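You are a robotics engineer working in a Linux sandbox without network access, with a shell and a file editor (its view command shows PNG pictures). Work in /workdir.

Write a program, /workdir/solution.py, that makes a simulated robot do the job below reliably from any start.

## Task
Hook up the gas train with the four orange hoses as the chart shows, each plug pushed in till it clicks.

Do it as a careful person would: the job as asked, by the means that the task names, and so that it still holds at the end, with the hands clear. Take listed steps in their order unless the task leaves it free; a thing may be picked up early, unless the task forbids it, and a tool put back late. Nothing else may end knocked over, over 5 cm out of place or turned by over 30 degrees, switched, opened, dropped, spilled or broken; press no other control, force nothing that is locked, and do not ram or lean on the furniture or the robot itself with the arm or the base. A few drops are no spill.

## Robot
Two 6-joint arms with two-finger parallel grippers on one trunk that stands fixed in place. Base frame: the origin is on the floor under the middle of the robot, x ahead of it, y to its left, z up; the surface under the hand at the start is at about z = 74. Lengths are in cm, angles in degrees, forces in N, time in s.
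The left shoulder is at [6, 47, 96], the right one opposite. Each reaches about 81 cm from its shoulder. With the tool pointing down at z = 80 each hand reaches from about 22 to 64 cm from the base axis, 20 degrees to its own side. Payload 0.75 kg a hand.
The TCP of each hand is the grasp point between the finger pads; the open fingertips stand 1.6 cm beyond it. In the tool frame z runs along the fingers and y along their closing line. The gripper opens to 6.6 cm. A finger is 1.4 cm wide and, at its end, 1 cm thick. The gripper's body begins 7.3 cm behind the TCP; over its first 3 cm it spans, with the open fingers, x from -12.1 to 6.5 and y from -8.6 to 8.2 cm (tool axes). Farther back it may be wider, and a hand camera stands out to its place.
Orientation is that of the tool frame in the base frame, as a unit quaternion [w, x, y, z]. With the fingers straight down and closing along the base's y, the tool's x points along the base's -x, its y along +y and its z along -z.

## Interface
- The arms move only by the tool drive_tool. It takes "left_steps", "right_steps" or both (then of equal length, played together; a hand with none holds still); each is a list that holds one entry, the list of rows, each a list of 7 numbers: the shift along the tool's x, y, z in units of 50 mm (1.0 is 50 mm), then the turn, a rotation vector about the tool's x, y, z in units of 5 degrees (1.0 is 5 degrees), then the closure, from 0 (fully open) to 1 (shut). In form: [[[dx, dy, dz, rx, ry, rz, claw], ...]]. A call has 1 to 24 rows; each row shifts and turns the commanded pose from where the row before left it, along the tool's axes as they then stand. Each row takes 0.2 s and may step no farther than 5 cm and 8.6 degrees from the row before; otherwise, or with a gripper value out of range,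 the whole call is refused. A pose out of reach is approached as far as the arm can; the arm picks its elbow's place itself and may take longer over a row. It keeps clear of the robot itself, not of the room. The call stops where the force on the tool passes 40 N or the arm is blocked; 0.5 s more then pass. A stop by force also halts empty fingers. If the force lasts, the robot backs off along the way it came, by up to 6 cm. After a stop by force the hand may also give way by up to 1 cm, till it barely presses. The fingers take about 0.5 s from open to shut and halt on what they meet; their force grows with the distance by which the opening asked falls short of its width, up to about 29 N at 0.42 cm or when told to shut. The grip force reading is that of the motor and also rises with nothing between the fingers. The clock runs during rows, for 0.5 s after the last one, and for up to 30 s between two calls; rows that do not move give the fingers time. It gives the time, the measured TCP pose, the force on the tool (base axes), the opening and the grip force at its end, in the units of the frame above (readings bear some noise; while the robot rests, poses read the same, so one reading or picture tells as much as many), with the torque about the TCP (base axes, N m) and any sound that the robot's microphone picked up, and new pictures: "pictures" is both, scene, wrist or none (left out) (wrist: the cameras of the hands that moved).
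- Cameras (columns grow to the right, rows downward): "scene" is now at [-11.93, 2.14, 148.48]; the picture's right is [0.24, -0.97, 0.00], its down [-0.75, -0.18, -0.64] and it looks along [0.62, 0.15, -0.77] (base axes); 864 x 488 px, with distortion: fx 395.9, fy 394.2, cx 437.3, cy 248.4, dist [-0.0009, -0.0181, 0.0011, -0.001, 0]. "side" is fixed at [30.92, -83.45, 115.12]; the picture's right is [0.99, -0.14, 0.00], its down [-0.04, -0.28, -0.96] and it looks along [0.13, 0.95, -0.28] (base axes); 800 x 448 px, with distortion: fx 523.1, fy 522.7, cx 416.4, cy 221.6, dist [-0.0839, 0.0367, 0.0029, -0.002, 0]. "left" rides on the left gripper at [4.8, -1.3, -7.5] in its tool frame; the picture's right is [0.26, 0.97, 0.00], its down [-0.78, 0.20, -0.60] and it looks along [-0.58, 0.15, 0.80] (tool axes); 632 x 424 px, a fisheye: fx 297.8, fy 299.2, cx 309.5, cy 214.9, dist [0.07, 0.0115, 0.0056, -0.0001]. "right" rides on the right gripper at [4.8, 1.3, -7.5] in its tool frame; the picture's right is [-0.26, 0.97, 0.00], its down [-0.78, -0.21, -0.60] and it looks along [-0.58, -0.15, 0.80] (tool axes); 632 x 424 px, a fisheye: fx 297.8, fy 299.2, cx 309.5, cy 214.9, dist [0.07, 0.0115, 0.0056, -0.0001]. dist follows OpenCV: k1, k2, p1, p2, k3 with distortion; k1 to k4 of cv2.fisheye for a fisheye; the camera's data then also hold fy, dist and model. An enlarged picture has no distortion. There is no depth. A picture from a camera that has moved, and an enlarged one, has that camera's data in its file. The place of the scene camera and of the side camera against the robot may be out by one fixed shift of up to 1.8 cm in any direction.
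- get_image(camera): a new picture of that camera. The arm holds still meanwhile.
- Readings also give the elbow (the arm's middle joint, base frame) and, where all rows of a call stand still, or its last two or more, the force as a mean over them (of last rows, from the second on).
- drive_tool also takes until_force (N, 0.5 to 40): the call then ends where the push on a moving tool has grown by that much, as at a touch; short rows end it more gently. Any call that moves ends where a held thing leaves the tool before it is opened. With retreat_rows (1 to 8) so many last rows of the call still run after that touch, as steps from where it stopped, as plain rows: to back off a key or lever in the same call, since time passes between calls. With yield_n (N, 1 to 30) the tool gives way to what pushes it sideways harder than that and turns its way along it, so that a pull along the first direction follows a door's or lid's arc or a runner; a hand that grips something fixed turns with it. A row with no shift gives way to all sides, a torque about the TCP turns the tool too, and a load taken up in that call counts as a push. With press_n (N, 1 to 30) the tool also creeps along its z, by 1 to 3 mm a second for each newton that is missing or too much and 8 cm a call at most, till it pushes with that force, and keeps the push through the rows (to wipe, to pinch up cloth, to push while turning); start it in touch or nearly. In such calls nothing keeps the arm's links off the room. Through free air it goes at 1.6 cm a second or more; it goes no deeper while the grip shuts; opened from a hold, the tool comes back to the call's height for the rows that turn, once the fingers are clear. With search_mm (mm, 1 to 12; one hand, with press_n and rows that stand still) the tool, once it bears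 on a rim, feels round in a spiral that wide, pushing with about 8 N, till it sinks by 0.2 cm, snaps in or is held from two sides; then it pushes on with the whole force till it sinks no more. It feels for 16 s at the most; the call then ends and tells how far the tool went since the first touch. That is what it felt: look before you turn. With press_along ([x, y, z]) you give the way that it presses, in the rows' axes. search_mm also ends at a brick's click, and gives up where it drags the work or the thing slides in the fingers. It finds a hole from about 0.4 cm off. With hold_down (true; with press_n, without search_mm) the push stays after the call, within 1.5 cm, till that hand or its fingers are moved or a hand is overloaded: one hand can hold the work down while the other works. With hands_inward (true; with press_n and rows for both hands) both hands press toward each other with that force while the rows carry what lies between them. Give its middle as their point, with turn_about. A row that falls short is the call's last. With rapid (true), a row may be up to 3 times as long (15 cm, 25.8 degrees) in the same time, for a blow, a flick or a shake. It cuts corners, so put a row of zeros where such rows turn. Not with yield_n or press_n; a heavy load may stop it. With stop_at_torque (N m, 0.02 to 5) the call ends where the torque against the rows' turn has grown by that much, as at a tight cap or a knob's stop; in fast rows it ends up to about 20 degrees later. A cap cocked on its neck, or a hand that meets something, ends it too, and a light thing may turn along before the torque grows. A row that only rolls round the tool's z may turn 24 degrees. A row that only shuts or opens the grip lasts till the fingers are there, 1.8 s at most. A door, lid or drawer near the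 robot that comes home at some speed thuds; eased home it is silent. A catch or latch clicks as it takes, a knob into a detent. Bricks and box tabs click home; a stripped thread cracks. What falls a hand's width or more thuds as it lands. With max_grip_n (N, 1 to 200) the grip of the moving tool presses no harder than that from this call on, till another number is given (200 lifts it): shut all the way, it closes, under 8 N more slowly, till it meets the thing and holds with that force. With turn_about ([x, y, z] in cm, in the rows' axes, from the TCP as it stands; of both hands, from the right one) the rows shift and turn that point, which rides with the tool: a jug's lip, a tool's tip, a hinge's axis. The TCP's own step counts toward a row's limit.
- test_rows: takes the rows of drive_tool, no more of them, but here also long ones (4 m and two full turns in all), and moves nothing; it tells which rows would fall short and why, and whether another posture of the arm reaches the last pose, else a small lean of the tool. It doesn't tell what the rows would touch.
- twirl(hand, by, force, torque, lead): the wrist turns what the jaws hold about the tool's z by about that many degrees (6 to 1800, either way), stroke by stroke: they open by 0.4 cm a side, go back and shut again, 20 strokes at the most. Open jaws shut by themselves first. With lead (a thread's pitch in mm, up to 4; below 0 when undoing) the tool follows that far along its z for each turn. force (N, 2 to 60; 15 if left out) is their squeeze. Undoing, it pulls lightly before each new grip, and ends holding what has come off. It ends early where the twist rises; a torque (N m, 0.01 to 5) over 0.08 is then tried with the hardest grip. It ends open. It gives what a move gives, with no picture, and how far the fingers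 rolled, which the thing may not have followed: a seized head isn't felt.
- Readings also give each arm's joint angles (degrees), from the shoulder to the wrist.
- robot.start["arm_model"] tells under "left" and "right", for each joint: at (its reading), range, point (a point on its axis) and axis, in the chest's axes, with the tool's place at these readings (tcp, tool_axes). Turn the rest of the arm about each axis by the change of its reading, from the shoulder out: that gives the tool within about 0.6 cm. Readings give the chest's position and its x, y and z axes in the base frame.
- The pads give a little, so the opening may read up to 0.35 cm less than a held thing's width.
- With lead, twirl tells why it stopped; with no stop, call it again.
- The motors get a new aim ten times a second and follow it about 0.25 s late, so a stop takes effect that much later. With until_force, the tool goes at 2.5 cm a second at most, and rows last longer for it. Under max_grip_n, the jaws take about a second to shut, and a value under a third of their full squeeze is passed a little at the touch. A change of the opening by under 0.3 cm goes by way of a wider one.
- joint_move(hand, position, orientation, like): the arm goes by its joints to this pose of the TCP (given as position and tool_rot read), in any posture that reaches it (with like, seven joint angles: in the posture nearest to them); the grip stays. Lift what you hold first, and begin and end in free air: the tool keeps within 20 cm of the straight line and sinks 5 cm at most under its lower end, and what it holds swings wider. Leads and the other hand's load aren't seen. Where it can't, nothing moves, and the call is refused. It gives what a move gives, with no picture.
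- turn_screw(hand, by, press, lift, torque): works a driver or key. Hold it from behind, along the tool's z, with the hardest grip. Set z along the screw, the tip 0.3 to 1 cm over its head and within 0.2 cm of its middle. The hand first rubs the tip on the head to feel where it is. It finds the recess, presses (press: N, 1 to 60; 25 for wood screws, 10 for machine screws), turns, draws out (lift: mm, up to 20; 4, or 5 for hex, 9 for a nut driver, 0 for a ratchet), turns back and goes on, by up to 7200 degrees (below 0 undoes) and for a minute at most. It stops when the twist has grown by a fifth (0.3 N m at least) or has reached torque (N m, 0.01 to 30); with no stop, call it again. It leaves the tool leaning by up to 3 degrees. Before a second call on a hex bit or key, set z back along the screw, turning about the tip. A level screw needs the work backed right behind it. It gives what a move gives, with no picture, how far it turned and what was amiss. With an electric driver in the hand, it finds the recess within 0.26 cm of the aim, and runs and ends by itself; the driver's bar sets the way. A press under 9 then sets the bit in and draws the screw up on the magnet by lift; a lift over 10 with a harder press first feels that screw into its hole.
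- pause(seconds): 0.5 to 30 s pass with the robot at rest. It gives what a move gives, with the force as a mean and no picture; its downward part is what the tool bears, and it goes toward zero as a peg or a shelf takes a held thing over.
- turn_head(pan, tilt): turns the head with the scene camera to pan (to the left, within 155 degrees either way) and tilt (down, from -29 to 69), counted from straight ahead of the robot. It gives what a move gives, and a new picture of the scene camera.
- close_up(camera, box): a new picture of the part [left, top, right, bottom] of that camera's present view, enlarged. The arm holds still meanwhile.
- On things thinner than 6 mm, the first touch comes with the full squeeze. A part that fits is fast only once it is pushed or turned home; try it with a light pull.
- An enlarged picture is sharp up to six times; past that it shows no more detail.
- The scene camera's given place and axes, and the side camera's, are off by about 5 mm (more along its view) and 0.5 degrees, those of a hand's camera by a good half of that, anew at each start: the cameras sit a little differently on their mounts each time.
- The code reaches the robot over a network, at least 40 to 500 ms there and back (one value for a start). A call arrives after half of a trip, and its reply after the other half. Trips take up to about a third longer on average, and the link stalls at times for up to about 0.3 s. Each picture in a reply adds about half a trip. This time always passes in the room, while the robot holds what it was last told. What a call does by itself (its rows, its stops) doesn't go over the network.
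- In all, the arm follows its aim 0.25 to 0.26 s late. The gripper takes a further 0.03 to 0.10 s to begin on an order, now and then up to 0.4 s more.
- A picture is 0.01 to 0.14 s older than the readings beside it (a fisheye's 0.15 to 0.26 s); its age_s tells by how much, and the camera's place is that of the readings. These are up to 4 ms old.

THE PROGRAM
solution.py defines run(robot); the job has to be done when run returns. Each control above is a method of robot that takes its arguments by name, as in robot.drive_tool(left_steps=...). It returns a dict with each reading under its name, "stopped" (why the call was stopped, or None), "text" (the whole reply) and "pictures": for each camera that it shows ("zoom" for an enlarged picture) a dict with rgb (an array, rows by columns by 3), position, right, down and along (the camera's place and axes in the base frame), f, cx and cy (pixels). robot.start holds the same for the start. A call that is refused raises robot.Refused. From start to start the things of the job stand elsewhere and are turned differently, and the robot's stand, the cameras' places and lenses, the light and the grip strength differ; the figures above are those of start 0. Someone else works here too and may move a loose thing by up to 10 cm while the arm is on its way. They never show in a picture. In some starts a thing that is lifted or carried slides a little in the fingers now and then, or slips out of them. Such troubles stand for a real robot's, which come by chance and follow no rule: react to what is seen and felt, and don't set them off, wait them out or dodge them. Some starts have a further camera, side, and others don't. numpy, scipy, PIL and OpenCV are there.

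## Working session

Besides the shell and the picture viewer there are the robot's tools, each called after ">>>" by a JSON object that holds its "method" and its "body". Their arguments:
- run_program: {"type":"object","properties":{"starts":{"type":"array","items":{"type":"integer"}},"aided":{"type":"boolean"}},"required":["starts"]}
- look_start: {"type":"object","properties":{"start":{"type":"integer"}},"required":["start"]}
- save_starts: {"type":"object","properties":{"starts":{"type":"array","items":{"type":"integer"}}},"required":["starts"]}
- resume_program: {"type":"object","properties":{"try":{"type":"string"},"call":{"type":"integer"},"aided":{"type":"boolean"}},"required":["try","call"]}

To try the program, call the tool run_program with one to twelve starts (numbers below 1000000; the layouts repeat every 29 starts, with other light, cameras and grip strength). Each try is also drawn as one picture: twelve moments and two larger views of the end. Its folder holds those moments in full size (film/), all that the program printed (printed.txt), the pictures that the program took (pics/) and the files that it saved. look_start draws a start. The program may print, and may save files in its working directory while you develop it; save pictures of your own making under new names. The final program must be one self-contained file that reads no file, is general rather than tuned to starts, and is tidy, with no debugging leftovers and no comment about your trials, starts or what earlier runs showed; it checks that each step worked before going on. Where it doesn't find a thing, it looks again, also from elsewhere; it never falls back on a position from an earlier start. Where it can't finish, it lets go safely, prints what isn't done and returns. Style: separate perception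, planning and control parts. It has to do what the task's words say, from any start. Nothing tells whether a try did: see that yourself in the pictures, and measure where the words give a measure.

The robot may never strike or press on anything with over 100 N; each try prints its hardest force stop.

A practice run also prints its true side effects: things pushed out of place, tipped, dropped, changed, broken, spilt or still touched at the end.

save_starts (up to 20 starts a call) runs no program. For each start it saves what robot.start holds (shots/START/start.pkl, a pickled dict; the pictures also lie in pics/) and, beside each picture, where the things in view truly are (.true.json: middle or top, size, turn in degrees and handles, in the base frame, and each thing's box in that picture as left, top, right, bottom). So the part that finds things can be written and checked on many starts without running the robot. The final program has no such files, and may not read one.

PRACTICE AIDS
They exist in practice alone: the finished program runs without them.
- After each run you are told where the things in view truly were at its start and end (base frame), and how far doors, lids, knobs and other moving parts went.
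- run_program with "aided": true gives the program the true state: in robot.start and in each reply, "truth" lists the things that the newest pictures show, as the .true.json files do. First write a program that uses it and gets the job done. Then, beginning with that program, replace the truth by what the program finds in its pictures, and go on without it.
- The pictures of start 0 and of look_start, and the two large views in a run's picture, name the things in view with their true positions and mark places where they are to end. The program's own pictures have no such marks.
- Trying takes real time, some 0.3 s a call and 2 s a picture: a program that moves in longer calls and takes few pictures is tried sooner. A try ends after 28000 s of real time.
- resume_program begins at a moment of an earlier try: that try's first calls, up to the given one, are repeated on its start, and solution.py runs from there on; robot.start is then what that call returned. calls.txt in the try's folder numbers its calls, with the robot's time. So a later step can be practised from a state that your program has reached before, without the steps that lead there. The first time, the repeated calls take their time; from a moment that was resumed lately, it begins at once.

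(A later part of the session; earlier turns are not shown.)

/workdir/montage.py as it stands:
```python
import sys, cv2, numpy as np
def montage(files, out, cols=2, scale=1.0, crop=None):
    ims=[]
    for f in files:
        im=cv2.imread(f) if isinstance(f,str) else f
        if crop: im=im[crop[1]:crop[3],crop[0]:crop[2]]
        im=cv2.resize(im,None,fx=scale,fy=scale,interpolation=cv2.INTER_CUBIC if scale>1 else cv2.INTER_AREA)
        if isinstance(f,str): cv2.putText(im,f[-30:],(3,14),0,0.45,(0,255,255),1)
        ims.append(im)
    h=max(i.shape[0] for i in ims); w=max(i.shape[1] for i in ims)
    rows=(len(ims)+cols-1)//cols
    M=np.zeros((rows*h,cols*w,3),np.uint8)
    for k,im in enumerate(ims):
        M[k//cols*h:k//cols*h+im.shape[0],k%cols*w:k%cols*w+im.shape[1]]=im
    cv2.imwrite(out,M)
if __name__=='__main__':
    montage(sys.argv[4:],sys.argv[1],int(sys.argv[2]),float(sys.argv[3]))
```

>>> {"method": "run_program", "body": {"starts": [6,1,2,7], "aided": true}}

```text
start 6: the program ran to its end; ended at 197 s after 104 calls; force stops 0; side effects: gt hose1 a is still touched; picture: runs/023_start6/film.png
truly, at the start (base frame, cm): orange hose middle [41.7, 7.8, 74.4]; hose plug middle [39.7, 23.2, 74.7], turned -173.0 degrees; hose plug middle [43.7, -7.6, 74.7], turned -173.0 degrees; orange hose middle [40.2, -6.9, 74.4]; hose plug middle [38.6, 8.6, 74.7], turned -174.0 degrees; hose plug middle [41.9, -22.3, 74.7], turned -174.0 degrees; orange hose middle [35.5, -10.4, 74.4]; hose plug middle [34.9, 5.1, 74.7], turned -178.0 degrees; hose plug middle [36.0, -25.9, 74.7], turned -178.0 degrees; orange hose middle [28.1, -14.7, 74.4]; hose plug middle [27.7, 0.8, 74.7], turned -178.0 degrees; hose plug middle [28.5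, -30.2, 74.7], turned -178.0 degrees; ampoule case middle [38.5, 42.0, 74.9], turned -10.0 degrees
truly, at the end (base frame, cm): orange hose middle [41.7, 7.8, 74.4]; hose plug middle [39.7, 23.2, 74.7], turned -173.0 degrees; hose plug middle [43.7, -7.6, 74.7], turned -173.0 degrees; orange hose middle [52.0, 5.7, 101.4]; hose plug middle [53.1, 12.5, 96.8], turned 99.0 degrees; hose plug middle [52.5, 0.0, 90.9], turned -23.0 degrees; orange hose middle [35.4, -10.4, 74.4]; hose plug middle [34.9, 5.1, 74.7], turned -178.0 degrees; hose plug middle [36.0, -25.9, 74.7], turned -177.0 degrees; orange hose middle [28.1, -14.7, 74.4]; hose plug middle [27.7, 0.8, 74.7], turned -178.0 degrees; hose plug middle [28.5, -30.2, 74.7], turned -178.0 degrees; ampoule case middle [38.5, 42.0, 74.9], turned -10.0 degrees; pressure plate middle [50.0, -61.0, 75.1], turned -90.0 degrees; new cartridge middle [60.0, -55.0, 77.0], turned -90.0 degrees
truly, parts that move: brown mailer right inner wall turns from 90 (shut) to 0 (open) degrees: 0 at the start, 0 to 0 on the way, 0 at the end; brown mailer right front ear turns from 90 (shut) to 0 (open) degrees: -0 at the start, -0 to -0 on the way, -0 at the end; brown mailer right wall top turns from 90 (shut) to 0 (open) degrees: 0 at the start, 0 to 0 on the way, 0 at the end
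-0.08 -0.11 -0.99] s0.61 d[-0.04 -0.01  0.02] true [52.5, 12.0, 91.9] yaw 92.0 tilt 1
[ 87   172s] sight nose(ahead,left,up) [ 0.04  0.02 -0.23] tilt [-0. -1.] held [-0.28 -0.35 -0.03] [-0. -1.]
[ 88   174s]     l [53.41 13.63 92.25] F[0 1 3] w1.54 q[ 46  28  94 -75  35 108] 
[ 89   175s]     l [53.42 13.64 92.17] F[-1  0  5] w1.54 q[ 46  28  94 -75  35 108] 
[ 90   176s]     l [53.43 13.62 91.97] F[ 1 -1  5] w1.54 q[ 46  28  94 -75  35 108] 
[ 91   177s]     l [53.36 13.69 91.84] F[0 1 7] w1.57 q[ 46  28  95 -75  34 108] 
[ 92   178s]     l [53.35 13.69 91.83] F[ 4 -1  9] w1.57 q[ 46  28  95 -75  34 108] 
[ 93   180s]     l [53.35 13.68 91.76] F[ 3 -2 11] w1.57 q[ 46  28  95 -75  34 108] 
[ 94   181s]     l [53.35 13.69 91.71] F[ 2  0 12] w1.57 q[ 46  28  95 -74  34 108] 
[ 95   183s]     l [53.15 13.67 91.39] F[ 10  -9 -15] w1.56 q[ 46  29  94 -73  34 106] ['heard: snap']
[ 96   184s]     l [53.15 13.69 91.41] F[ 4 -5 -9] w1.56 q[ 46  29  95 -74  34 107] 
[ 97   187s]     l [53.03 13.72 91.53] F[-1  2 -9] w1.56 q[ 46  28  95 -75  34 108] 
[ 98   187s] PortFinder refine [54.03 13.74 89.37] [0.11 0.1  0.99] s0.53 d[ 0.53  0.1  -0.33] 
[ 98   187s] PlugFinder refine [53.48 13.97 90.97] [ 0.1  -0.13 -0.99] s0.50 d[ 0.1  -0.05  0.  ] true [52.3, 12.1, 91.0] yaw 96.0 tilt 8
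[ 98   187s] sight nose(ahead,left,up) [-0.21 -0.01 -0.8 ] tilt [12. -2.] held [-0.14 -0.31 -0.02] [11.  0.]
[ 99   190s]     l [53.04 13.73 91.59] F[ -2   1 -12] w1.52 q[ 46  28  95 -74  34 108] 
[100   190s] PortFinder refine [53.57 13.75 89.6 ] [0.16 0.13 0.98] s0.53 d[-0.46  0.01  0.24] 
[100   190s] PlugFinder refine [53.46 13.95 91.01] [ 0.16 -0.12 -0.98] s0.54 d[-0.03 -0.02 -0.01] true [52.3, 12.1, 91.1] yaw 97.0 tilt 8
[100   190s] sight nose(ahead,left,up) [ 0.43  0.04 -0.89] tilt [18.  0.] held [-0.17 -0.29 -0.  ] [15. -1.]
[101   194s]     l [53.05 13.72 91.72] F[  6  -8 -17] w1.52 q[ 46  28  95 -75  34 108] 
[102   194s] PortFinder refine [53.48 13.75 89.7 ] [0.07 0.11 0.99] s0.62 d[-0.09 -0.    0.09] 
[102   194s] PlugFinder refine [53.5  14.   91.17] [ 0.06 -0.13 -0.99] s0.59 d[0.02 0.05 0.02] true [52.3, 12.1, 91.2] yaw 98.0 tilt 7
[102   194s] sight nose(ahead,left,up) [ 0.22  0.03 -0.89] tilt [ 7. -1.] held [-0.15 -0.34 -0.04] [9. 0.]
[103   197s]     l [53.91 14.19 97.32] F[-3  2  1] w1.51 q[ 45  23  95 -75  35 108] ['heard: pop']
[104   197s] PortFinder refine [53.88 13.27 89.81] [0.03 0.14 0.99] s0.06 d[ 0.4  -0.48  0.12] 
setback: the red port of the trap was not found

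start 1: the program ran to its end; ended at 67 s after 32 calls; force stops 0; side effects: gt hose2 a is still touched; picture: runs/023_start1/film.png
truly, at the start (base frame, cm): orange hose middle [43.3, 5.5, 74.4]; hose plug middle [43.1, 20.9, 74.7], turned -178.0 degrees; hose plug middle [42.9, -10.0, 74.7], turned 178.0 degrees; orange hose middle [36.3, 6.2, 74.9]; hose plug middle [36.9, 21.6, 74.7], turned -1.0 degrees; hose plug middle [34.1, -9.1, 74.7], turned -10.0 degrees; orange hose middle [38.9, -7.3, 74.8]; hose plug middle [34.6, 7.6, 74.8], turned 21.0 degrees; hose plug middle [42.9, -22.3, 74.8], turned 16.0 degrees; orange hose middle [36.7, -7.4, 74.8]; hose plug middle [42.4, 6.8, 74.8], turned -14.0 degrees; hose plug middle [27.8, -19.9, 74.7], turned -40.0 degrees
truly, at the end (base frame, cm): orange hose middle [43.3, 5.5, 74.4]; hose plug middle [43.1, 20.9, 74.7], turned -178.0 degrees; hose plug middle [42.9, -10.0, 74.7], turned 178.0 degrees; orange hose middle [35.6, 6.2, 74.8]; hose plug middle [36.9, 21.7, 74.7], turned -6.0 degrees; hose plug middle [33.8, -9.2, 74.7], turned -6.0 degrees; orange hose middle [49.9, -5.4, 96.7]; hose plug middle [53.1, 3.6, 93.9], turned 31.0 degrees; hose plug middle [46.8, -14.1, 86.4], turned -65.0 degrees; orange hose middle [36.5, -7.3, 74.8]; hose plug middle [42.3, 6.9, 74.8], turned -16.0 degrees; hose plug middle [27.8, -19.9, 74.7], turned -39.0 degrees; pressure plate middle [50.0, -56.0, 75.1], turned -90.0 degrees; new cartridge middle [60.0, -50.0, 77.0], turned -90.0 degrees
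truly, parts that move: brown mailer right inner wall turns from 90 (shut) to 0 (open) degrees: 0 at the start, 0 to 0 on the way, 0 at the end; brown mailer right wall top turns from 90 (shut) to 0 (open) degrees: 0 at the start, 0 to 0 on the way, 0 at the end; brown mailer right front ear turns from 90 (shut) to 0 (open) degrees: -0 at the start, -0 to -0 on the way, -0 at the end
1] w2.81 q[ 42  38  88   0  54 -61] 
[  8    21s] snap_to_hose [ 0.36  0.08 -0.  ]
[  9    22s]     r [ 41.33 -15.78  76.68] F[-5 -5  2] w2.81 q[ 42  40  88   0  53 -61] 
[ 10    22s] snap_to_hose [ 0.03  0.01 -0.  ]
[ 10    22s] == touch_bench []
[ 11    24s]     r [ 41.6  -15.54  76.14] F[-5 -4  1] w2.81 q[ 42  41  87   0  53 -62] 
[ 12    25s]     r [ 41.8  -15.55  75.69] F[-5 -3  2] w2.81 q[ 41  42  86   0  53 -62] 
[ 13    26s]     r [ 41.84 -15.52  75.62] F[-7 -4  7] w2.71 q[ 41  42  86   0  52 -62] 
[ 14    28s]     r [ 42.03 -15.53  75.64] F[-4 -3  8] w0.51 q[ 41  42  86   0  52 -63] 
[ 15    30s]     r [ 41.62 -15.93  78.46] F[ 0  0 -4] w0.51 q[ 41  39  86   0  57 -62] 
[ 15    30s] == hand_over []
[ 16    35s]     r [ 29.88  -7.84 100.88] F[4 5 1] w0.51 q[ 61   3 100  -8  50  14] 
[ 17    36s]     r [ 29.1   -7.52 101.81] F[3 5 0] w0.51 q[ 63   2 101 -10  49  19] 
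[ 17    36s] == catch_plug [-10]
[ 18    42s]     l [27.74  5.29 90.1 ] F[-1  4  2] w5.01 q[ 85  29 107 -80  68 119] 
[ 19    43s]     l [29.13  5.   89.41] F[-1  4  2] w5.01 q[ 83  30 107 -83  66 120] 
[ 20    43s] PlugFinder find [38.6   1.71 84.29] [ 0.18  0.24 -0.95] s0.50 d[-0.57 -2.29 -0.71] true [39.2, 4.2, 84.6] yaw 28.0 tilt 21
[ 21    47s]     l [34.1   1.86 86.19] F[-1  5  2] w5.01 q[ 78  40  95 -86  64 115] 
[ 22    47s] PlugFinder find [38.31  2.13 84.52] [ 0.19  0.27 -0.94] s0.47 d[-0.3   0.43  0.24] true [39.7, 3.7, 84.6] yaw 27.0 tilt 21
[ 23    50s]     l [37.59  2.05 84.85] F[-2  4  1] w5.01 q[ 74  44  92 -88  62 113] 
[ 24    50s] PlugFinder find [38.06  2.47 84.6 ] [ 0.21  0.27 -0.94] s0.49 d[-0.25  0.34  0.07] true [39.3, 4.0, 84.6] yaw 28.0 tilt 21
[ 25    53s]     l [37.63  1.96 84.74] F[-2  4  2] w1.55 q[ 74  44  92 -88  62 113] 
[ 26    53s] PlugFinder find [38.33  1.76 84.43] [ 0.22  0.25 -0.94] s0.36 d[-0.03 -0.2   0.08] true [39.5, 3.4, 84.5] yaw 28.0 tilt 21
[ 27    57s]     l [38.51  4.01 95.27] F[ 1 -3 -3] w1.55 q[ 69  24  98 -75  50 106] | r [28.78 -7.78 93.35] F[1 0 2] w0.51 q[ 63   6 113 -15  32  26] 
[ 28    59s]     r [28.75 -7.84 93.13] F[-1 -1  2] w3.52 q[ 63   7 113 -14  32  26] 
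[ 29    63s]     r [ 27.98 -42.72 103.78] F[2 1 0] w3.52 q[ 10 -25 119   1  86  10] 
[ 29    63s] == plug_in [4, -10]
[ 30    65s]     l [50.78  2.6  95.81] F[-4  6  1] w1.55 q[ 56  35  75 -64  43  85] 
[ 31    66s]     l [51.63  2.39 94.93] F[-5  7  0] w1.55 q[ 55  37  74 -64  42  84] 
[ 32    66s] PortFinder find None 
setback: the white port of the washer was not found

start 2: the program ran to its end; ended at 456 s after 251 calls; force stops 0; side effects: gt hose0 b is still touched; picture: runs/023_start2/film.png
truly, at the start (base frame, cm): orange hose middle [35.3, -11.6, 74.7]; hose plug middle [37.3, 3.8, 74.8], turned 175.0 degrees; hose plug middle [32.8, -26.9, 74.8], turned 170.0 degrees; orange hose middle [30.0, -3.1, 74.9]; hose plug middle [31.3, 12.3, 74.8], turned 177.0 degrees; hose plug middle [27.3, -18.3, 74.8], turned 162.0 degrees; orange hose middle [34.6, -21.3, 74.4]; hose plug middle [28.8, -6.9, 74.7], turned -157.0 degrees; hose plug middle [40.2, -35.8, 74.7], turned -159.0 degrees; orange hose middle [28.1, -14.2, 74.4]; hose plug middle [25.8, 1.1, 74.7], turned -171.0 degrees; hose plug middle [30.5, -29.5, 74.7], turned -171.0 degrees; ampoule case middle [33.5, 37.0, 74.9], turned -10.0 degrees
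truly, at the end (base frame, cm): orange hose middle [45.0, -1.0, 94.0]; hose plug middle [43.5, -7.6, 82.0], turned 118.0 degrees; hose plug middle [47.1, 7.2, 92.5], turned -139.0 degrees; orange hose middle [47.3, 9.7, 98.7]; hose plug middle [47.5, 16.0, 90.8], turned 55.0 degrees; hose plug middle [47.5, 3.0, 90.8], turned -5.0 degrees; orange hose middle [34.6, -21.3, 74.4]; hose plug middle [28.8, -6.9, 74.7], turned -158.0 degrees; hose plug middle [40.2, -35.7, 74.7], turned -159.0 degrees; orange hose middle [28.2, -14.2, 74.4]; hose plug middle [25.8, 1.1, 74.7], turned -170.0 degrees; hose plug middle [30.5, -29.5, 74.7], turned -171.0 degrees; ampoule case middle [33.5, 37.0, 74.9], turned -10.0 degrees; pressure plate middle [45.0, -66.0, 75.1], turned -90.0 degrees; new cartridge middle [55.0, -60.0, 77.0], turned -90.0 degrees; brown mailer right inner wall middle [34.8, 46.3, 74.1], turned to 0.0 degrees (shut 90.0, open 0.0)
truly, parts that move: brown mailer right inner wall turns from 90 (shut) to 0 (open) degrees: 0 at the start, 0 to 0 on the way, 0 at the end; brown mailer right wall top turns from 90 (shut) to 0 (open) degrees: 0 at the start, 0 to 0 on the way, 0 at the end; brown mailer right front ear turns from 90 (shut) to 0 (open) degrees: -0 at the start, -0 to -0 on the way, -0 at the end; brown mailer right outer wall turns from 90 (shut) to 0 (open) degrees: -0 at the start, -0 to -0 on the way, -0 at the end
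true [47.7, 7.0, 92.6] yaw -139.0 tilt 1
[236   431s] sight nose(ahead,left,up) [0.3  0.04 0.5 ] tilt [1. 0.] held [ 0.08  0.26 -0.13] [4. 1.]
[237   434s]     l [46.62  8.02 92.29] F[-3  3  2] w1.38 q[ 53  24  99 -72  30  98] 
[238   435s]     l [46.67  7.98 92.31] F[-3  4  3] w1.38 q[ 53  24  99 -72  30  98] 
[239   435s] PortFinder refine [46.69  7.41 89.58] [0.1  0.06 0.99] s0.65 d[ 0.04  0.02 -0.03] 
[239   435s] PlugFinder refine [47.32  7.51 91.79] [-0.2  -0.03 -0.98] s0.61 d[ 0.07 -0.03 -0.07] true [47.8, 7.0, 92.0] yaw -139.0 tilt 1
[239   435s] sight nose(ahead,left,up) [ 0.15  0.08 -0.12] tilt [-6.  1.] held [ 0.16  0.26 -0.07] [-3.  1.]
[240   438s]     l [46.65  8.15 92.54] F[ 1  0 -4] w1.38 q[ 53  24  99 -70  30  96] 
[241   439s]     l [46.81  7.97 92.84] F[0 0 1] w1.38 q[ 53  24  99 -72  30  98] 
[242   441s]     l [46.49  7.95 92.94] F[-3  5 -1] w1.38 q[ 54  23 100 -72  30  98] 
[243   441s] PortFinder refine [46.65  7.39 89.64] [0.09 0.07 0.99] s0.67 d[-0.04 -0.02  0.06] 
[243   441s] PlugFinder refine [47.04  7.52 92.56] [-0.04 -0.07 -1.  ] s0.61 d[-0.04  0.02  0.06] true [47.6, 6.9, 92.6] yaw -139.0 tilt 1
[243   441s] sight nose(ahead,left,up) [ 0.24 -0.01  0.55] tilt [2. 1.] held [ 0.03  0.25 -0.18] [6. 0.]
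[244   445s]     l [46.02  8.17 92.91] F[-4  3  0] w1.38 q[ 54  23 101 -72  30  98] 
[245   445s] PortFinder refine [46.67  7.42 89.61] [0.09 0.06 0.99] s0.67 d[ 0.02  0.03 -0.02] 
[245   445s] PlugFinder refine [46.6   7.72 92.49] [-0.06 -0.06 -1.  ] s0.57 d[ 0.04 -0.02 -0.04] true [47.1, 7.1, 92.6] yaw -139.0 tilt 1
[245   445s] sight nose(ahead,left,up) [-0.28  0.06  0.47] tilt [2. 1.] held [ 0.08  0.26 -0.15] [5. 0.]
[246   448s]     l [46.06  8.15 92.3 ] F[-4  4  3] w1.38 q[ 54  23 100 -72  30  98] 
[247   449s]     l [46.13  8.13 92.29] F[-4  4  4] w1.38 q[ 54  24 100 -72  30  98] 
[248   449s] PortFinder refine [46.8   7.43 89.44] [0.11 0.07 0.99] s0.47 d[ 0.13  0.02 -0.18] 
[248   449s] PlugFinder refine [46.79  7.67 91.84] [-0.   -0.06 -1.  ] s0.59 d[ 0.08 -0.02 -0.02] true [47.2, 7.1, 92.0] yaw -139.0 tilt 2
[248   449s] sight nose(ahead,left,up) [-0.04  0.08  0.01] tilt [6. 2.] held [ 0.16  0.25 -0.14] [ 8. -0.]
[249   452s]     l [46.15  8.22 92.61] F[ 2 -2 -4] w1.38 q[ 54  23 100 -70  30  95] 
[250   453s]     l [46.32  8.05 92.88] F[ 2 -1  1] w1.38 q[ 54  23 100 -72  30  98] 
[251   456s]     l [45.99  8.22 92.85] F[-3  4  1] w1.38 q[ 54  23 101 -72  30  98] 
setback: the plug did not go into the red port of the trap

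start 7: the program ran to its end; ended at 18 s after 6 calls; force stops 0; side effects: none; picture: runs/023_start7/film.png
truly, at the start (base frame, cm): orange hose middle [44.1, 8.2, 74.4]; hose plug middle [43.0, 23.6, 74.7], turned -176.0 degrees; hose plug middle [45.2, -7.3, 74.7], turned -176.0 degrees; orange hose middle [38.7, 7.4, 74.4]; hose plug middle [37.4, 22.9, 74.7], turned -172.0 degrees; hose plug middle [38.4, -8.0, 74.7], turned 175.0 degrees; orange hose middle [32.1, 0.7, 74.7]; hose plug middle [35.2, 15.9, 74.8], turned 168.0 degrees; hose plug middle [29.4, -14.5, 74.8], turned 170.0 degrees; orange hose middle [31.4, -5.2, 74.4]; hose plug middle [22.4, 7.4, 73.9], turned -144.0 degrees; hose plug middle [40.5, -17.8, 74.7], turned -143.0 degrees; ampoule case middle [38.5, 47.0, 74.9], turned -10.0 degrees
truly, at the end (base frame, cm): orange hose middle [44.1, 8.2, 74.4]; hose plug middle [43.0, 23.6, 74.7], turned -176.0 degrees; hose plug middle [45.2, -7.3, 74.7], turned -176.0 degrees; orange hose middle [38.7, 7.4, 74.4]; hose plug middle [37.4, 22.9, 74.7], turned -172.0 degrees; hose plug middle [38.4, -8.0, 74.7], turned 175.0 degrees; orange hose middle [32.1, 0.7, 74.7]; hose plug middle [35.2, 15.9, 74.8], turned 168.0 degrees; hose plug middle [29.4, -14.5, 74.8], turned 170.0 degrees; orange hose middle [31.4, -5.2, 74.4]; hose plug middle [22.4, 7.4, 73.9], turned -144.0 degrees; hose plug middle [40.5, -17.8, 74.7], turned -143.0 degrees; ampoule case middle [38.5, 47.0, 74.9], turned -10.0 degrees; brown mailer right inner wall middle [39.8, 56.3, 74.1], turned to 0.0 degrees (shut 90.0, open 0.0); brown mailer right wall top middle [39.8, 59.5, 74.1], turned to 0.0 degrees (shut 90.0, open 0.0); brown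 mailer right front ear middle [31.6, 63.6, 74.1], turned to -0.0 degrees (shut 90.0, open 0.0)
truly, parts that move: brown mailer right inner wall turns from 90 (shut) to 0 (open) degrees: 0 at the start, 0 to 0 on the way, 0 at the end; brown mailer right wall top turns from 90 (shut) to 0 (open) degrees: 0 at the start, 0 to 0 on the way, 0 at the end; brown mailer right front ear turns from 90 (shut) to 0 (open) degrees: -0 at the start, -0 to -0 on the way, -0 at the end
[  0     0s] == make_link []
[  0     0s] == survey []
[  1     4s]     l [ 28.08  42.81 104.14] F[ 3 -2  3] w6.57 q[ 10 -25 118   0  87  10] | r [ 28.19 -42.78 103.93] F[4 1 3] w6.59 q[ 10 -25 118   1  87  10] 
[  3     5s] find_hoses [([[30.8, -13.4], [36.4, 17.0]], 0.04), ([[41.8, -16.8], [23.4, 8.1]], 0.27), ([[39.8, -6.8], [38.7, 24.0]], 0.05), ([[46.7, -6.1], [44.4, 24.8]], 0.05)]
[  3     5s] PLAN (4, 5) left heading -10 arch -132.0 pinch [31.42 -8.   74.37] long 23.5 hd 93 tip 0 lean 0 open 2.8 cpu 4.1
[  3     5s] == pinch_hose []
[  4    17s]     r [ 31.5  -10.06  87.69] F[-4 -7 -1] w2.81 q[ 55  25  91   0  64 -37] 
[  5    18s]     r [31.74 -9.52 85.7 ] F[1 1 2] w2.81 q[ 56  27  92   0  60 -37] 
[  6    18s] shift_from (array([-1.13, -2.06,  0.  ]), [array([38.62, -8.82])])
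setback: the hose is no longer where it lay
```

```bash
cd /workdir; ls; ls runs | tail -20; wc -l src/*.py devlog.py dev.py; cat src/00_head.py
```

```text
base.py
camlib.py
dev.py
devlog.py
mk.sh
montage.py
old
pics
runs
shots
solution.py
src
start0
t_bench.py
t_cal.py
t_fit.py
t_joint.py
t_joint2.py
t_plan.py
v
007_start9
008_start6
009_start6
010_start6
011_start6
012_start6
013_start6
014_start6
015_start6
016_start6
017_start6
018_start6
019_start6
020_start6
021_start6
022_start0
023_start1
023_start2
023_start6
023_start7
  204 src/00_head.py
   58 src/10_rack.py
  183 src/20_bench.py
  282 src/30_fit.py
  296 src/40_plan.py
  158 src/50_control.py
  222 src/60_job.py
   66 devlog.py
   23 dev.py
 1492 total
"""Hook up the gas train: four hoses, eight plugs, as the chart shows.

For each link one hand pinches a hose near its end and lifts it. The other hand takes the
plug that then hangs down, lines it up with its port by its own camera and pushes it home.
The second plug, which now dangles before the rack, is taken and pushed home the same way.
"""
import copy
import itertools

import cv2
import numpy as np
from scipy import ndimage
from scipy.spatial.transform import Rotation

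# ----------------------------------------------------------------------------
# The equipment (cm, degrees)
# ----------------------------------------------------------------------------
BENCH_Z = 74.0
STAND_FRONT, STAND_Z = 19.5, 83.3

PORT_Z = BENCH_Z + 15.6
PORT_R, PORT_H, PORT_ROUND, HOLE_R = 0.9, 2.0, 0.105, 0.392
# The ports from left to right, and the four links between them on the chart.
PORTS = (("gas in", "blue"), ("trap", "red"), ("trap", "white"), ("washer", "red"),
         ("washer", "white"), ("dryer", "red"), ("dryer", "white"), ("bubbler", "red"))
PORT_OFFSETS = np.array([0.0, 9.0, 13.0, 21.0, 25.0, 33.0, 37.0, 46.0])
LINKS = ((0, 2), (1, 3), (4, 5), (6, 7))
# Upright parts of the rack: offset along the row, distance before it, radius, top.
VESSELS = ((0.0, 0.0, 2.0, 87.6), (0.0, 3.0, 1.4, 81.5), (11.0, 0.0, 3.3, 87.6),
           (23.0, 0.0, 3.3, 87.6), (35.0, 0.0, 3.3, 87.6), (46.0, 0.0, 2.1, 87.6))
BASE_HALF_DEPTH, BASE_OVERHANG, BASE_Z = 4.7, 4.0, 77.0

# A plug along its axis, from the middle of its hexagon toward its nose.
HEX_R, HEX_END, HEX_END_R = 0.835, 1.2, 0.77
NOSE_R, NOSE_END, NOSE_END_R = 0.335, 2.4, 0.25
FERRULE_R, FERRULE_END = 0.43, -2.0
HOSE_R, HOSE_LENGTH = 0.37, 27.0
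# The root of the hose's bending stiffness over a plug's weight.
HOSE_BEND = 8.5

UP = np.array([0.0, 0.0, 1.0])
HANDS = ("left", "right")
SIDE = {"left": 1.0, "right": -1.0}
OTHER = {"left": "right", "right": "left"}


# ----------------------------------------------------------------------------
# Geometry
# ----------------------------------------------------------------------------
def unit(v):
    v = np.asarray(v, float)
    return v / (np.linalg.norm(v, axis=-1, keepdims=True) + 1e-12)


def turn(axis, degrees):
    return Rotation.from_rotvec(unit(axis) * np.radians(degrees)).as_matrix()


def heading_vector(degrees):
    return np.array([np.cos(np.radians(degrees)), np.sin(np.radians(degrees)), 0.0])


def heading_of(v):
    return np.degrees(np.arctan2(v[1], v[0]))


def wrap(degrees):
    return (degrees + 180.0) % 360.0 - 180.0


def angle_between(a, b):
    return np.degrees(np.arccos(np.clip(unit(a) @ unit(b), -1.0, 1.0)))


def across(v, axis):
    """The part of v at right angles to the unit vector axis."""
    return v - (v @ axis) * axis


def turn_onto(a, b):
    """The least rotation that takes direction a to direction b."""
    return turn(np.cross(a, b), angle_between(a, b))


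def rotation_vector(R):
    return np.degrees(Rotation.from_matrix(R).as_rotvec())


def frame_along(axis, hint):
    """Axes with z along axis and x toward hint."""
    z = unit(axis)
    x = unit(across(np.asarray(hint, float), z))
    return np.stack([x, np.cross(z, x), z], -1)


def distances(points, others):
    """From each of the points to the nearest of the others."""
    if not len(others):
        return np.full(len(points), np.inf)
    return np.linalg.norm(np.asarray(points)[:, None] - others, axis=-1).min(1)


class Pose:
    """A frame: its origin and its axes as columns. A plug's z points along its nose."""

    def __init__(self, point, axes, score=0.0):
        self.point, self.axes, self.score = np.asarray(point, float), np.asarray(axes, float), score

    @property
    def axis(self):
        return self.axes[:, 2]

    def along(self, distance):
        return self.point + distance * self.axis

    def world(self, local):
        return self.point + np.asarray(local, float) @ self.axes.T

    def local(self, world):
        return (np.asarray(world, float) - self.point) @ self.axes

    def __matmul__(self, inner):
        return Pose(self.world(inner.point), self.axes @ inner.axes, inner.score)

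    def inverse(self):
        return Pose(-self.point @ self.axes, self.axes.T)

    def shifted(self, shift):
        return Pose(self.point + shift, self.axes, self.score)

    def backed(self, distance):
        return self.shifted(-distance * self.axis)

    def angle_to(self, other):
        return np.linalg.norm(rotation_vector(self.axes.T @ other.axes))

    def toward(self, other, share):
        spin = rotation_vector(self.axes.T @ other.axes)
        return Pose(self.point + share * (other.point - self.point),
                    self.axes @ turn(spin, share * np.linalg.norm(spin)))


class View:
    """A picture with its camera."""

    def __init__(self, picture):
        self.rgb = picture["rgb"]
        axes = np.array([picture["right"], picture["down"], picture["along"]], float).T
        self.pose = Pose(picture["position"], Rotation.from_matrix(axes).as_matrix())
        self.focal = np.array([picture["f"], picture.get("fy", picture["f"])], float)
        self.centre = np.array([picture["cx"], picture["cy"]], float)
        self.size = np.array(self.rgb.shape[1::-1], float)
        self.fisheye = picture["dist"] if picture.get("model") == "fisheye" else None

    def placed(self, pose):
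        view = copy.copy(self)
        view.pose = pose
        return view

    def project(self, points):
        local = self.pose.local(points)
        if self.fisheye is None:
            return local[..., :2] / np.maximum(local[..., 2:], 1e-3) * self.focal + self.centre
        angle = np.arctan2(np.linalg.norm(local[..., :2], axis=-1, keepdims=True), local[..., 2:])
        radius = angle * np.polyval([*self.fisheye[::-1], 1.0], angle ** 2)
        return unit(local[..., :2]) * radius * self.focal + self.centre

    def at_depth(self, pixels, depth):
        """The places that pixels of an enlarged picture show, at this depth."""
        xy = (np.asarray(pixels, float) - self.centre) / self.focal
        return self.pose.world(np.concatenate([xy, np.ones_like(xy[..., :1])], -1) * depth)

    def scale_at(self, points):
        """Pixels per cm."""
        return self.focal[0] / self.pose.local(points)[..., 2]

    def shows(self, points, margin=0.0):
        pixels = self.project(points)
        return np.all((pixels >= margin) & (pixels <= self.size - 1 - margin), axis=-1)

    def box(self, points, reach=0.0):
        """The part of the picture that holds the points and so many cm round them."""
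        pixels = self.project(points)
        margin = reach * self.focal[0] / distances([self.pose.point], points)[0]
        low, high = pixels.min(0) - margin, pixels.max(0) + margin
        size = np.minimum(np.maximum(high - low, 0.6 * np.max(high - low)), self.size)
        low = np.clip((low + high - size) / 2, 0, self.size - size)
        return [int(v) for v in (*low, *(low + size))]


def sample(image, pixels):
    """Bilinear samples of an image at (..., 2) pixels."""
    flat = np.asarray(pixels, np.float32).reshape(-1, 2)
    count = len(flat)
    grid = np.resize(flat, (-(-count // 1024), 1024, 2))
    values = cv2.remap(image, grid, None, cv2.INTER_LINEAR, borderMode=cv2.BORDER_REPLICATE)
    values = values.reshape(-1, *image.shape[2:])[:count]
    return values.reshape(*np.shape(pixels)[:-1], *image.shape[2:])


def blurred(image, sigma):
    return cv2.GaussianBlur(np.asarray(image, np.float32), (0, 0), sigma)
```

```bash
cd /workdir; cat src/10_rack.py src/20_bench.py
```

```text
# ----------------------------------------------------------------------------
# Perception: the rack
# ----------------------------------------------------------------------------
def colour_masks(rgb):
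    r, g, b = np.moveaxis(np.asarray(rgb, np.float32), -1, 0)
    return {"red": r > 0.72 * (g + b), "blue": b > 0.7 * (r + g),
            "white": np.min(rgb, -1) > 0.68 * np.max(rgb, -1)}


def colour_name(rgb):
    return next((name for name, shows in colour_masks(rgb).items() if shows), None)


def find_ports(view):
    """The eight ports, left to right: dark holes in coloured tops that stand in a row."""
    step = 0.08
    xs, ys = np.arange(36, 64, step), np.arange(-46, 46, step)
    grid = np.stack(np.meshgrid(xs, ys, [PORT_Z], indexing="ij"), -1)[:, :, 0]
    top = blurred(sample(view.rgb, view.project(grid)), 0.1 / step)
    value = top.max(-1)
    shifts = [np.round(0.75 / step * heading_vector(a)[:2]).astype(int) for a in range(0, 360, 30)]
    ring = np.array([np.roll(value, shift, (0, 1)) for shift in shifts])
    depth = blurred((np.sort(ring, 0)[1] - value) / (ring.mean(0) + 20), 0.08 / step)
    peaks = (depth == ndimage.maximum_filter(depth, int(1.5 / step))) & (depth > 0.2)
    holes = []
    for i, j in np.argwhere(peaks & view.shows(grid, 8)):
        around = np.array([top[(i + a) % len(xs), (j + b) % len(ys)] for a, b in shifts])
        names = [colour_name(rgb) for rgb in around]
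        colour = colour_name(np.median(around, 0))
        if colour and names.count(colour) >= 9:
            holes.append((grid[i, j], colour, depth[i, j]))
    return fit_row(holes)


def fit_row(holes):
    """Lay the rack's row of ports through the holes that were seen."""
    places = np.array([hole[0] for hole in holes]).reshape(-1, 3)
    fits = np.array([[hole[1] == colour for hole in holes] for _, colour in PORTS])
    options = np.argwhere(fits)
    best = []
    for (i, a), (j, b) in itertools.combinations(options, 2):
        span = PORT_OFFSETS[j] - PORT_OFFSETS[i]
        if span < 20:
            continue
        along = (places[b] - places[a]) / span
        if abs(np.linalg.norm(along) - 1) > 0.06 or along[1] > -0.8:
            continue
        row = places[a] + np.outer(PORT_OFFSETS - PORT_OFFSETS[i], along)
        misses = np.linalg.norm(row[:, None] - places, axis=-1) + 9.0 * ~fits
        matched = [(k, misses[k].argmin()) for k in range(len(PORTS)) if misses[k].min() < 0.4]
        best = max(best, matched, key=len)
    if len(best) < 6:
        return None
    ports, seen = np.array(best).T
    along = unit(np.polyfit(PORT_OFFSETS[ports], places[seen], 1)[0])
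    return places[seen].mean(0) + np.outer(PORT_OFFSETS - PORT_OFFSETS[ports].mean(), along)


# ----------------------------------------------------------------------------
# Perception: hoses that lie on the bench
# ----------------------------------------------------------------------------
TRACE_STEP = 0.5


def orangeness(rgb):
    """1 on a hose, 0 elsewhere."""
    r, g, b = np.moveaxis(np.asarray(rgb, np.float32) + 4.0, -1, 0)
    return (np.clip(((r - b) / r - 0.42) / 0.2, 0, 1) * np.clip((0.72 - g / r) / 0.1, 0, 1)
            * np.clip(((g - b) / r - 0.05) / 0.08, 0, 1))


def greenness(rgb):
    """The bench's colour, alike in light and shade."""
    r, g, b = np.moveaxis(np.log(np.asarray(rgb, np.float32) + 4.0), -1, 0)
    return g - (r + b) / 2


class Hose:
    """A hose on the bench: its centre line from its first plug on, the plugs that show, and
    how strongly the picture says that something lies across it."""

    def __init__(self, line, plugs, covered):
        self.line, self.plugs, self.covered = line, plugs, covered

    def shifted(self, shift):
        return Hose(self.line + shift, [plug.shifted(shift) for plug in self.plugs], self.covered)

    def from_each_end(self):
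        both = [self, Hose(self.line[::-1], self.plugs[::-1], self.covered)]
        return both[:len(self.plugs)]


class BenchMap:
    """A part of the bench as seen from straight above."""

    STEP = 0.0625

    def __init__(self, view, low, high, level=BENCH_Z + 0.75, hidden=None):
        self.origin = np.array([*low[:2], level])
        xs, ys = (np.arange(a, b, self.STEP) for a, b in zip(low[:2], high[:2]))
        pixels = view.project(np.stack(np.meshgrid(xs, ys, [level], indexing="ij"), -1)[:, :, 0])
        self.seen = np.all((pixels > 0) & (pixels < view.size - 1), -1)
        if hidden is not None:
            self.seen &= sample(hidden, pixels) == 0
        self.rgb = blurred(sample(view.rgb, pixels), 0.05 / self.STEP)
        self.orange = (orangeness(self.rgb) * self.seen).astype(np.float32)
        near = (blurred(self.orange, 1.5 / self.STEP) > 0.02) & self.seen
        if not near.any():
            near = ~near
        value, green = self.rgb.mean(-1), greenness(self.rgb)
        darker = np.clip((0.9 - value / (np.percentile(value[near], 70) + 1)) / 0.15, 0, 1)
        greyer = np.clip((np.percentile(green[near], 70) - green - 0.03) / 0.05, 0, 1)
        self.dark = (darker * greyer * (1 - self.orange) * self.seen).astype(np.float32)
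        self.glow = np.maximum(self.rgb[..., 0] - self.rgb[..., 2], 0) * self.orange
        ridge = blurred(self.glow, 0.12 / self.STEP)
        full = np.percentile(np.append(ridge[self.orange > 0.9], 1.0), 85)
        self.ridge = np.minimum(ridge / full, 1.0).astype(np.float32)

    def at(self, image, points):
        return sample(image, (np.asarray(points)[..., 1::-1] - self.origin[1::-1]) / self.STEP)

    def spots(self, mask, every):
        return np.argwhere(mask[::every, ::every]) * every * self.STEP + self.origin[:2]

    def plug_score(self, middles, headings):
        nose = np.stack([np.cos(headings), np.sin(headings)], -1)[:, None]
        side = nose[..., ::-1] * [-1, 1]

        def mean(image, alongs, sides):
            a, s = np.array(list(itertools.product(alongs, sides))).T
            return self.at(image, middles[:, None] + a[:, None] * nose + s[:, None] * side).mean(-1)

        lengthwise = np.linspace(-1.1, 1.1, 7)
        body = mean(self.dark, lengthwise, np.linspace(-0.62, 0.62, 5))
        flanks = [mean(self.dark, lengthwise, (s, 1.15 * s)) for s in (-1.15, 1.15)]
        ends = mean(self.dark, (-1.55, 1.55), (-0.65, 0.0, 0.65))
        hose = mean(self.orange, (-2.3, -2.7, -3.1), (-0.35, 0.0, 0.35))
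        ferrule = mean(self.orange, (-1.4, -1.7), (-0.2, 0.0, 0.2))
        return body * (1 - 0.25 * sum(flanks) - 0.5 * ends) * np.minimum(hose / 0.55, 1) - 0.4 * ferrule

    def find_plugs(self):
        solid = blurred(self.dark, 0.45 / self.STEP) > 0.6
        beside = ndimage.maximum_filter(self.orange, int(5.5 / self.STEP)) > 0.8
        spots = self.spots(solid & beside, 3)
        if not len(spots):
            return []
        headings = np.radians(np.arange(0, 360, 10))
        scores = np.array([self.plug_score(spots, np.full(len(spots), h)) for h in headings])
        score, heading = scores.max(0), headings[scores.argmax(0)]
        fine = np.array(list(itertools.product(np.linspace(-0.2, 0.2, 7), np.linspace(-0.2, 0.2, 7),
                                               np.radians(np.arange(-9, 10, 3)))))
        plugs = []
        while score.max() > 0.45:
            k = score.argmax()
            tries = np.append(spots[k], heading[k]) + fine
            weights = np.exp(60 * self.plug_score(tries[:, :2], tries[:, 2]).astype(float))
            x, y, h = weights @ tries / weights.sum()
            plugs.append(Pose([x, y, self.origin[2]], frame_along(heading_vector(np.degrees(h)), UP)))
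            score[np.linalg.norm(spots - spots[k], axis=1) < 1.45] = 0
        return plugs

    def trace(self, plug, others):
        """Follow the hose from a plug; gives its centre line and the plug at its far end."""
        step, turns = TRACE_STEP, np.radians([-14, -8, -3, 0, 3, 8, 14])
        start = plug.along(FERRULE_END)[:2]
        paths = (start + np.outer(np.linspace(-0.4, 0.4, 5), plug.axes[:2, 1]))[:, None]
        headings, costs = np.full(5, np.radians(heading_of(-plug.axis))), np.zeros(5)
        best = (np.inf, None, None)
        for count in range(1, int((HOSE_LENGTH + 1.5) / step) + 1):
            parent = np.repeat(np.arange(len(paths)), len(turns))
            bend = np.tile(turns, len(paths))
            headings = headings[parent] + bend
            forward = np.stack([np.cos(headings), np.sin(headings)], -1)
            ends = paths[parent, -1] + step * forward
            costs = costs[parent] + 1 - self.at(self.ridge, ends) + 12 * bend ** 2
            order = np.argsort(costs)
            cells = np.round(np.c_[ends / 0.1, headings / 0.1][order]) @ [4e6, 1e3, 1]
            keep = order[np.sort(np.unique(cells, return_index=True)[1])[:700]]
            paths = np.concatenate([paths[parent[keep]], ends[keep, None]], 1)
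            headings, costs, forward = headings[keep], costs[keep], forward[keep]
            short = HOSE_LENGTH - count * step
            if abs(short) < step / 2 and costs[0] + 14 < best[0]:
                best = (costs[0] + 14, paths[0], None)
            for other in others if abs(short) <= 1.5 else ():
                miss = np.linalg.norm(paths[:, -1] - other.along(FERRULE_END)[:2], axis=1)
                total = costs + 4 * miss ** 2 + 20 * (1 - forward @ other.axis[:2]) + short ** 2
                if total.min() < best[0]:
                    best = (total.min(), paths[total.argmin()], other)
        return best

    def covering(self, line):
        """The deepest dark stroke across the middle of a hose."""
        dense = ndimage.zoom(line, (6, 1), order=1)[8:-8]
        side = unit(np.gradient(dense, axis=0))[:, ::-1] * [-1, 1]
        glow = np.max([self.at(self.glow, dense + s * side) for s in (-0.08, 0.0, 0.08)], 0)
        glow = ndimage.gaussian_filter1d(glow, 0.8)
        return float(np.max(1 - glow / (ndimage.percentile_filter(glow, 70, 90) + 1e-3)))

    def find_hoses(self):
        plugs = self.find_plugs()
        traces = [(*self.trace(p, [q for q in plugs if q is not p]), p) for p in plugs]
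        hoses, used = [], set()
        for _, line, far, near in sorted(traces, key=lambda t: t[0]):
            if id(near) in used:
                continue
            ends = [near] if far is None or id(far) in used else [near, far]
            used.update(id(p) for p in ends)
            visible = line[:np.flatnonzero(self.at(self.orange, line) > 0.5).max(initial=6) + 1]
            level = np.full(len(visible), BENCH_Z + HOSE_R)
            hoses.append(Hose(np.c_[visible, level], ends, self.covering(visible)))
        return hoses

    def shift_from(self, hoses, reach):
        """How far hoses that another camera saw must be moved to lie as this map shows them."""
        orange = self.spots(self.orange > 0.8, 4)
        lines = np.concatenate([hose.line for hose in hoses])[:, :2]
        known = [plug for hose in hoses for plug in hose.plugs]
        best, plugs = (0.5, None), self.find_plugs()
        for here, there in itertools.product(plugs, known):
            shift = (here.point - there.point) * [1, 1, 0]
            if np.linalg.norm(shift) < reach and here.axis @ there.axis > 0.92:
                near = orange[np.linalg.norm(orange - here.point[:2], axis=1) < 12]
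                misses = distances(near - shift[:2], lines)
                agreement = np.mean(np.clip(1.5 - misses, 0, 1)) - 0.01 * np.linalg.norm(shift)
                best = max(best, (agreement, shift), key=lambda option: option[0])
        return best[1], plugs

    def snap_to_hose(self, line, reach):
        """The sideways shift that lays a short piece of centre line on the hose, if one is there."""
        side = np.cross(UP, unit(line[-1] - line[0]))
        shifts = np.arange(-reach, reach + 0.01, 0.05)
        widths = np.linspace(-HOSE_R, HOSE_R, 7)
        places = line + (shifts[:, None] + widths)[..., None, None] * side
        scores = self.at(self.orange, places).mean((1, 2))
        if scores.max() < 0.4:
            return None
        peak = shifts[np.argmax(scores - 0.1 * np.abs(shifts))]
        weights = scores ** 2 * (np.abs(shifts - peak) < 0.5)
        return side * (weights @ shifts) / weights.sum()
```

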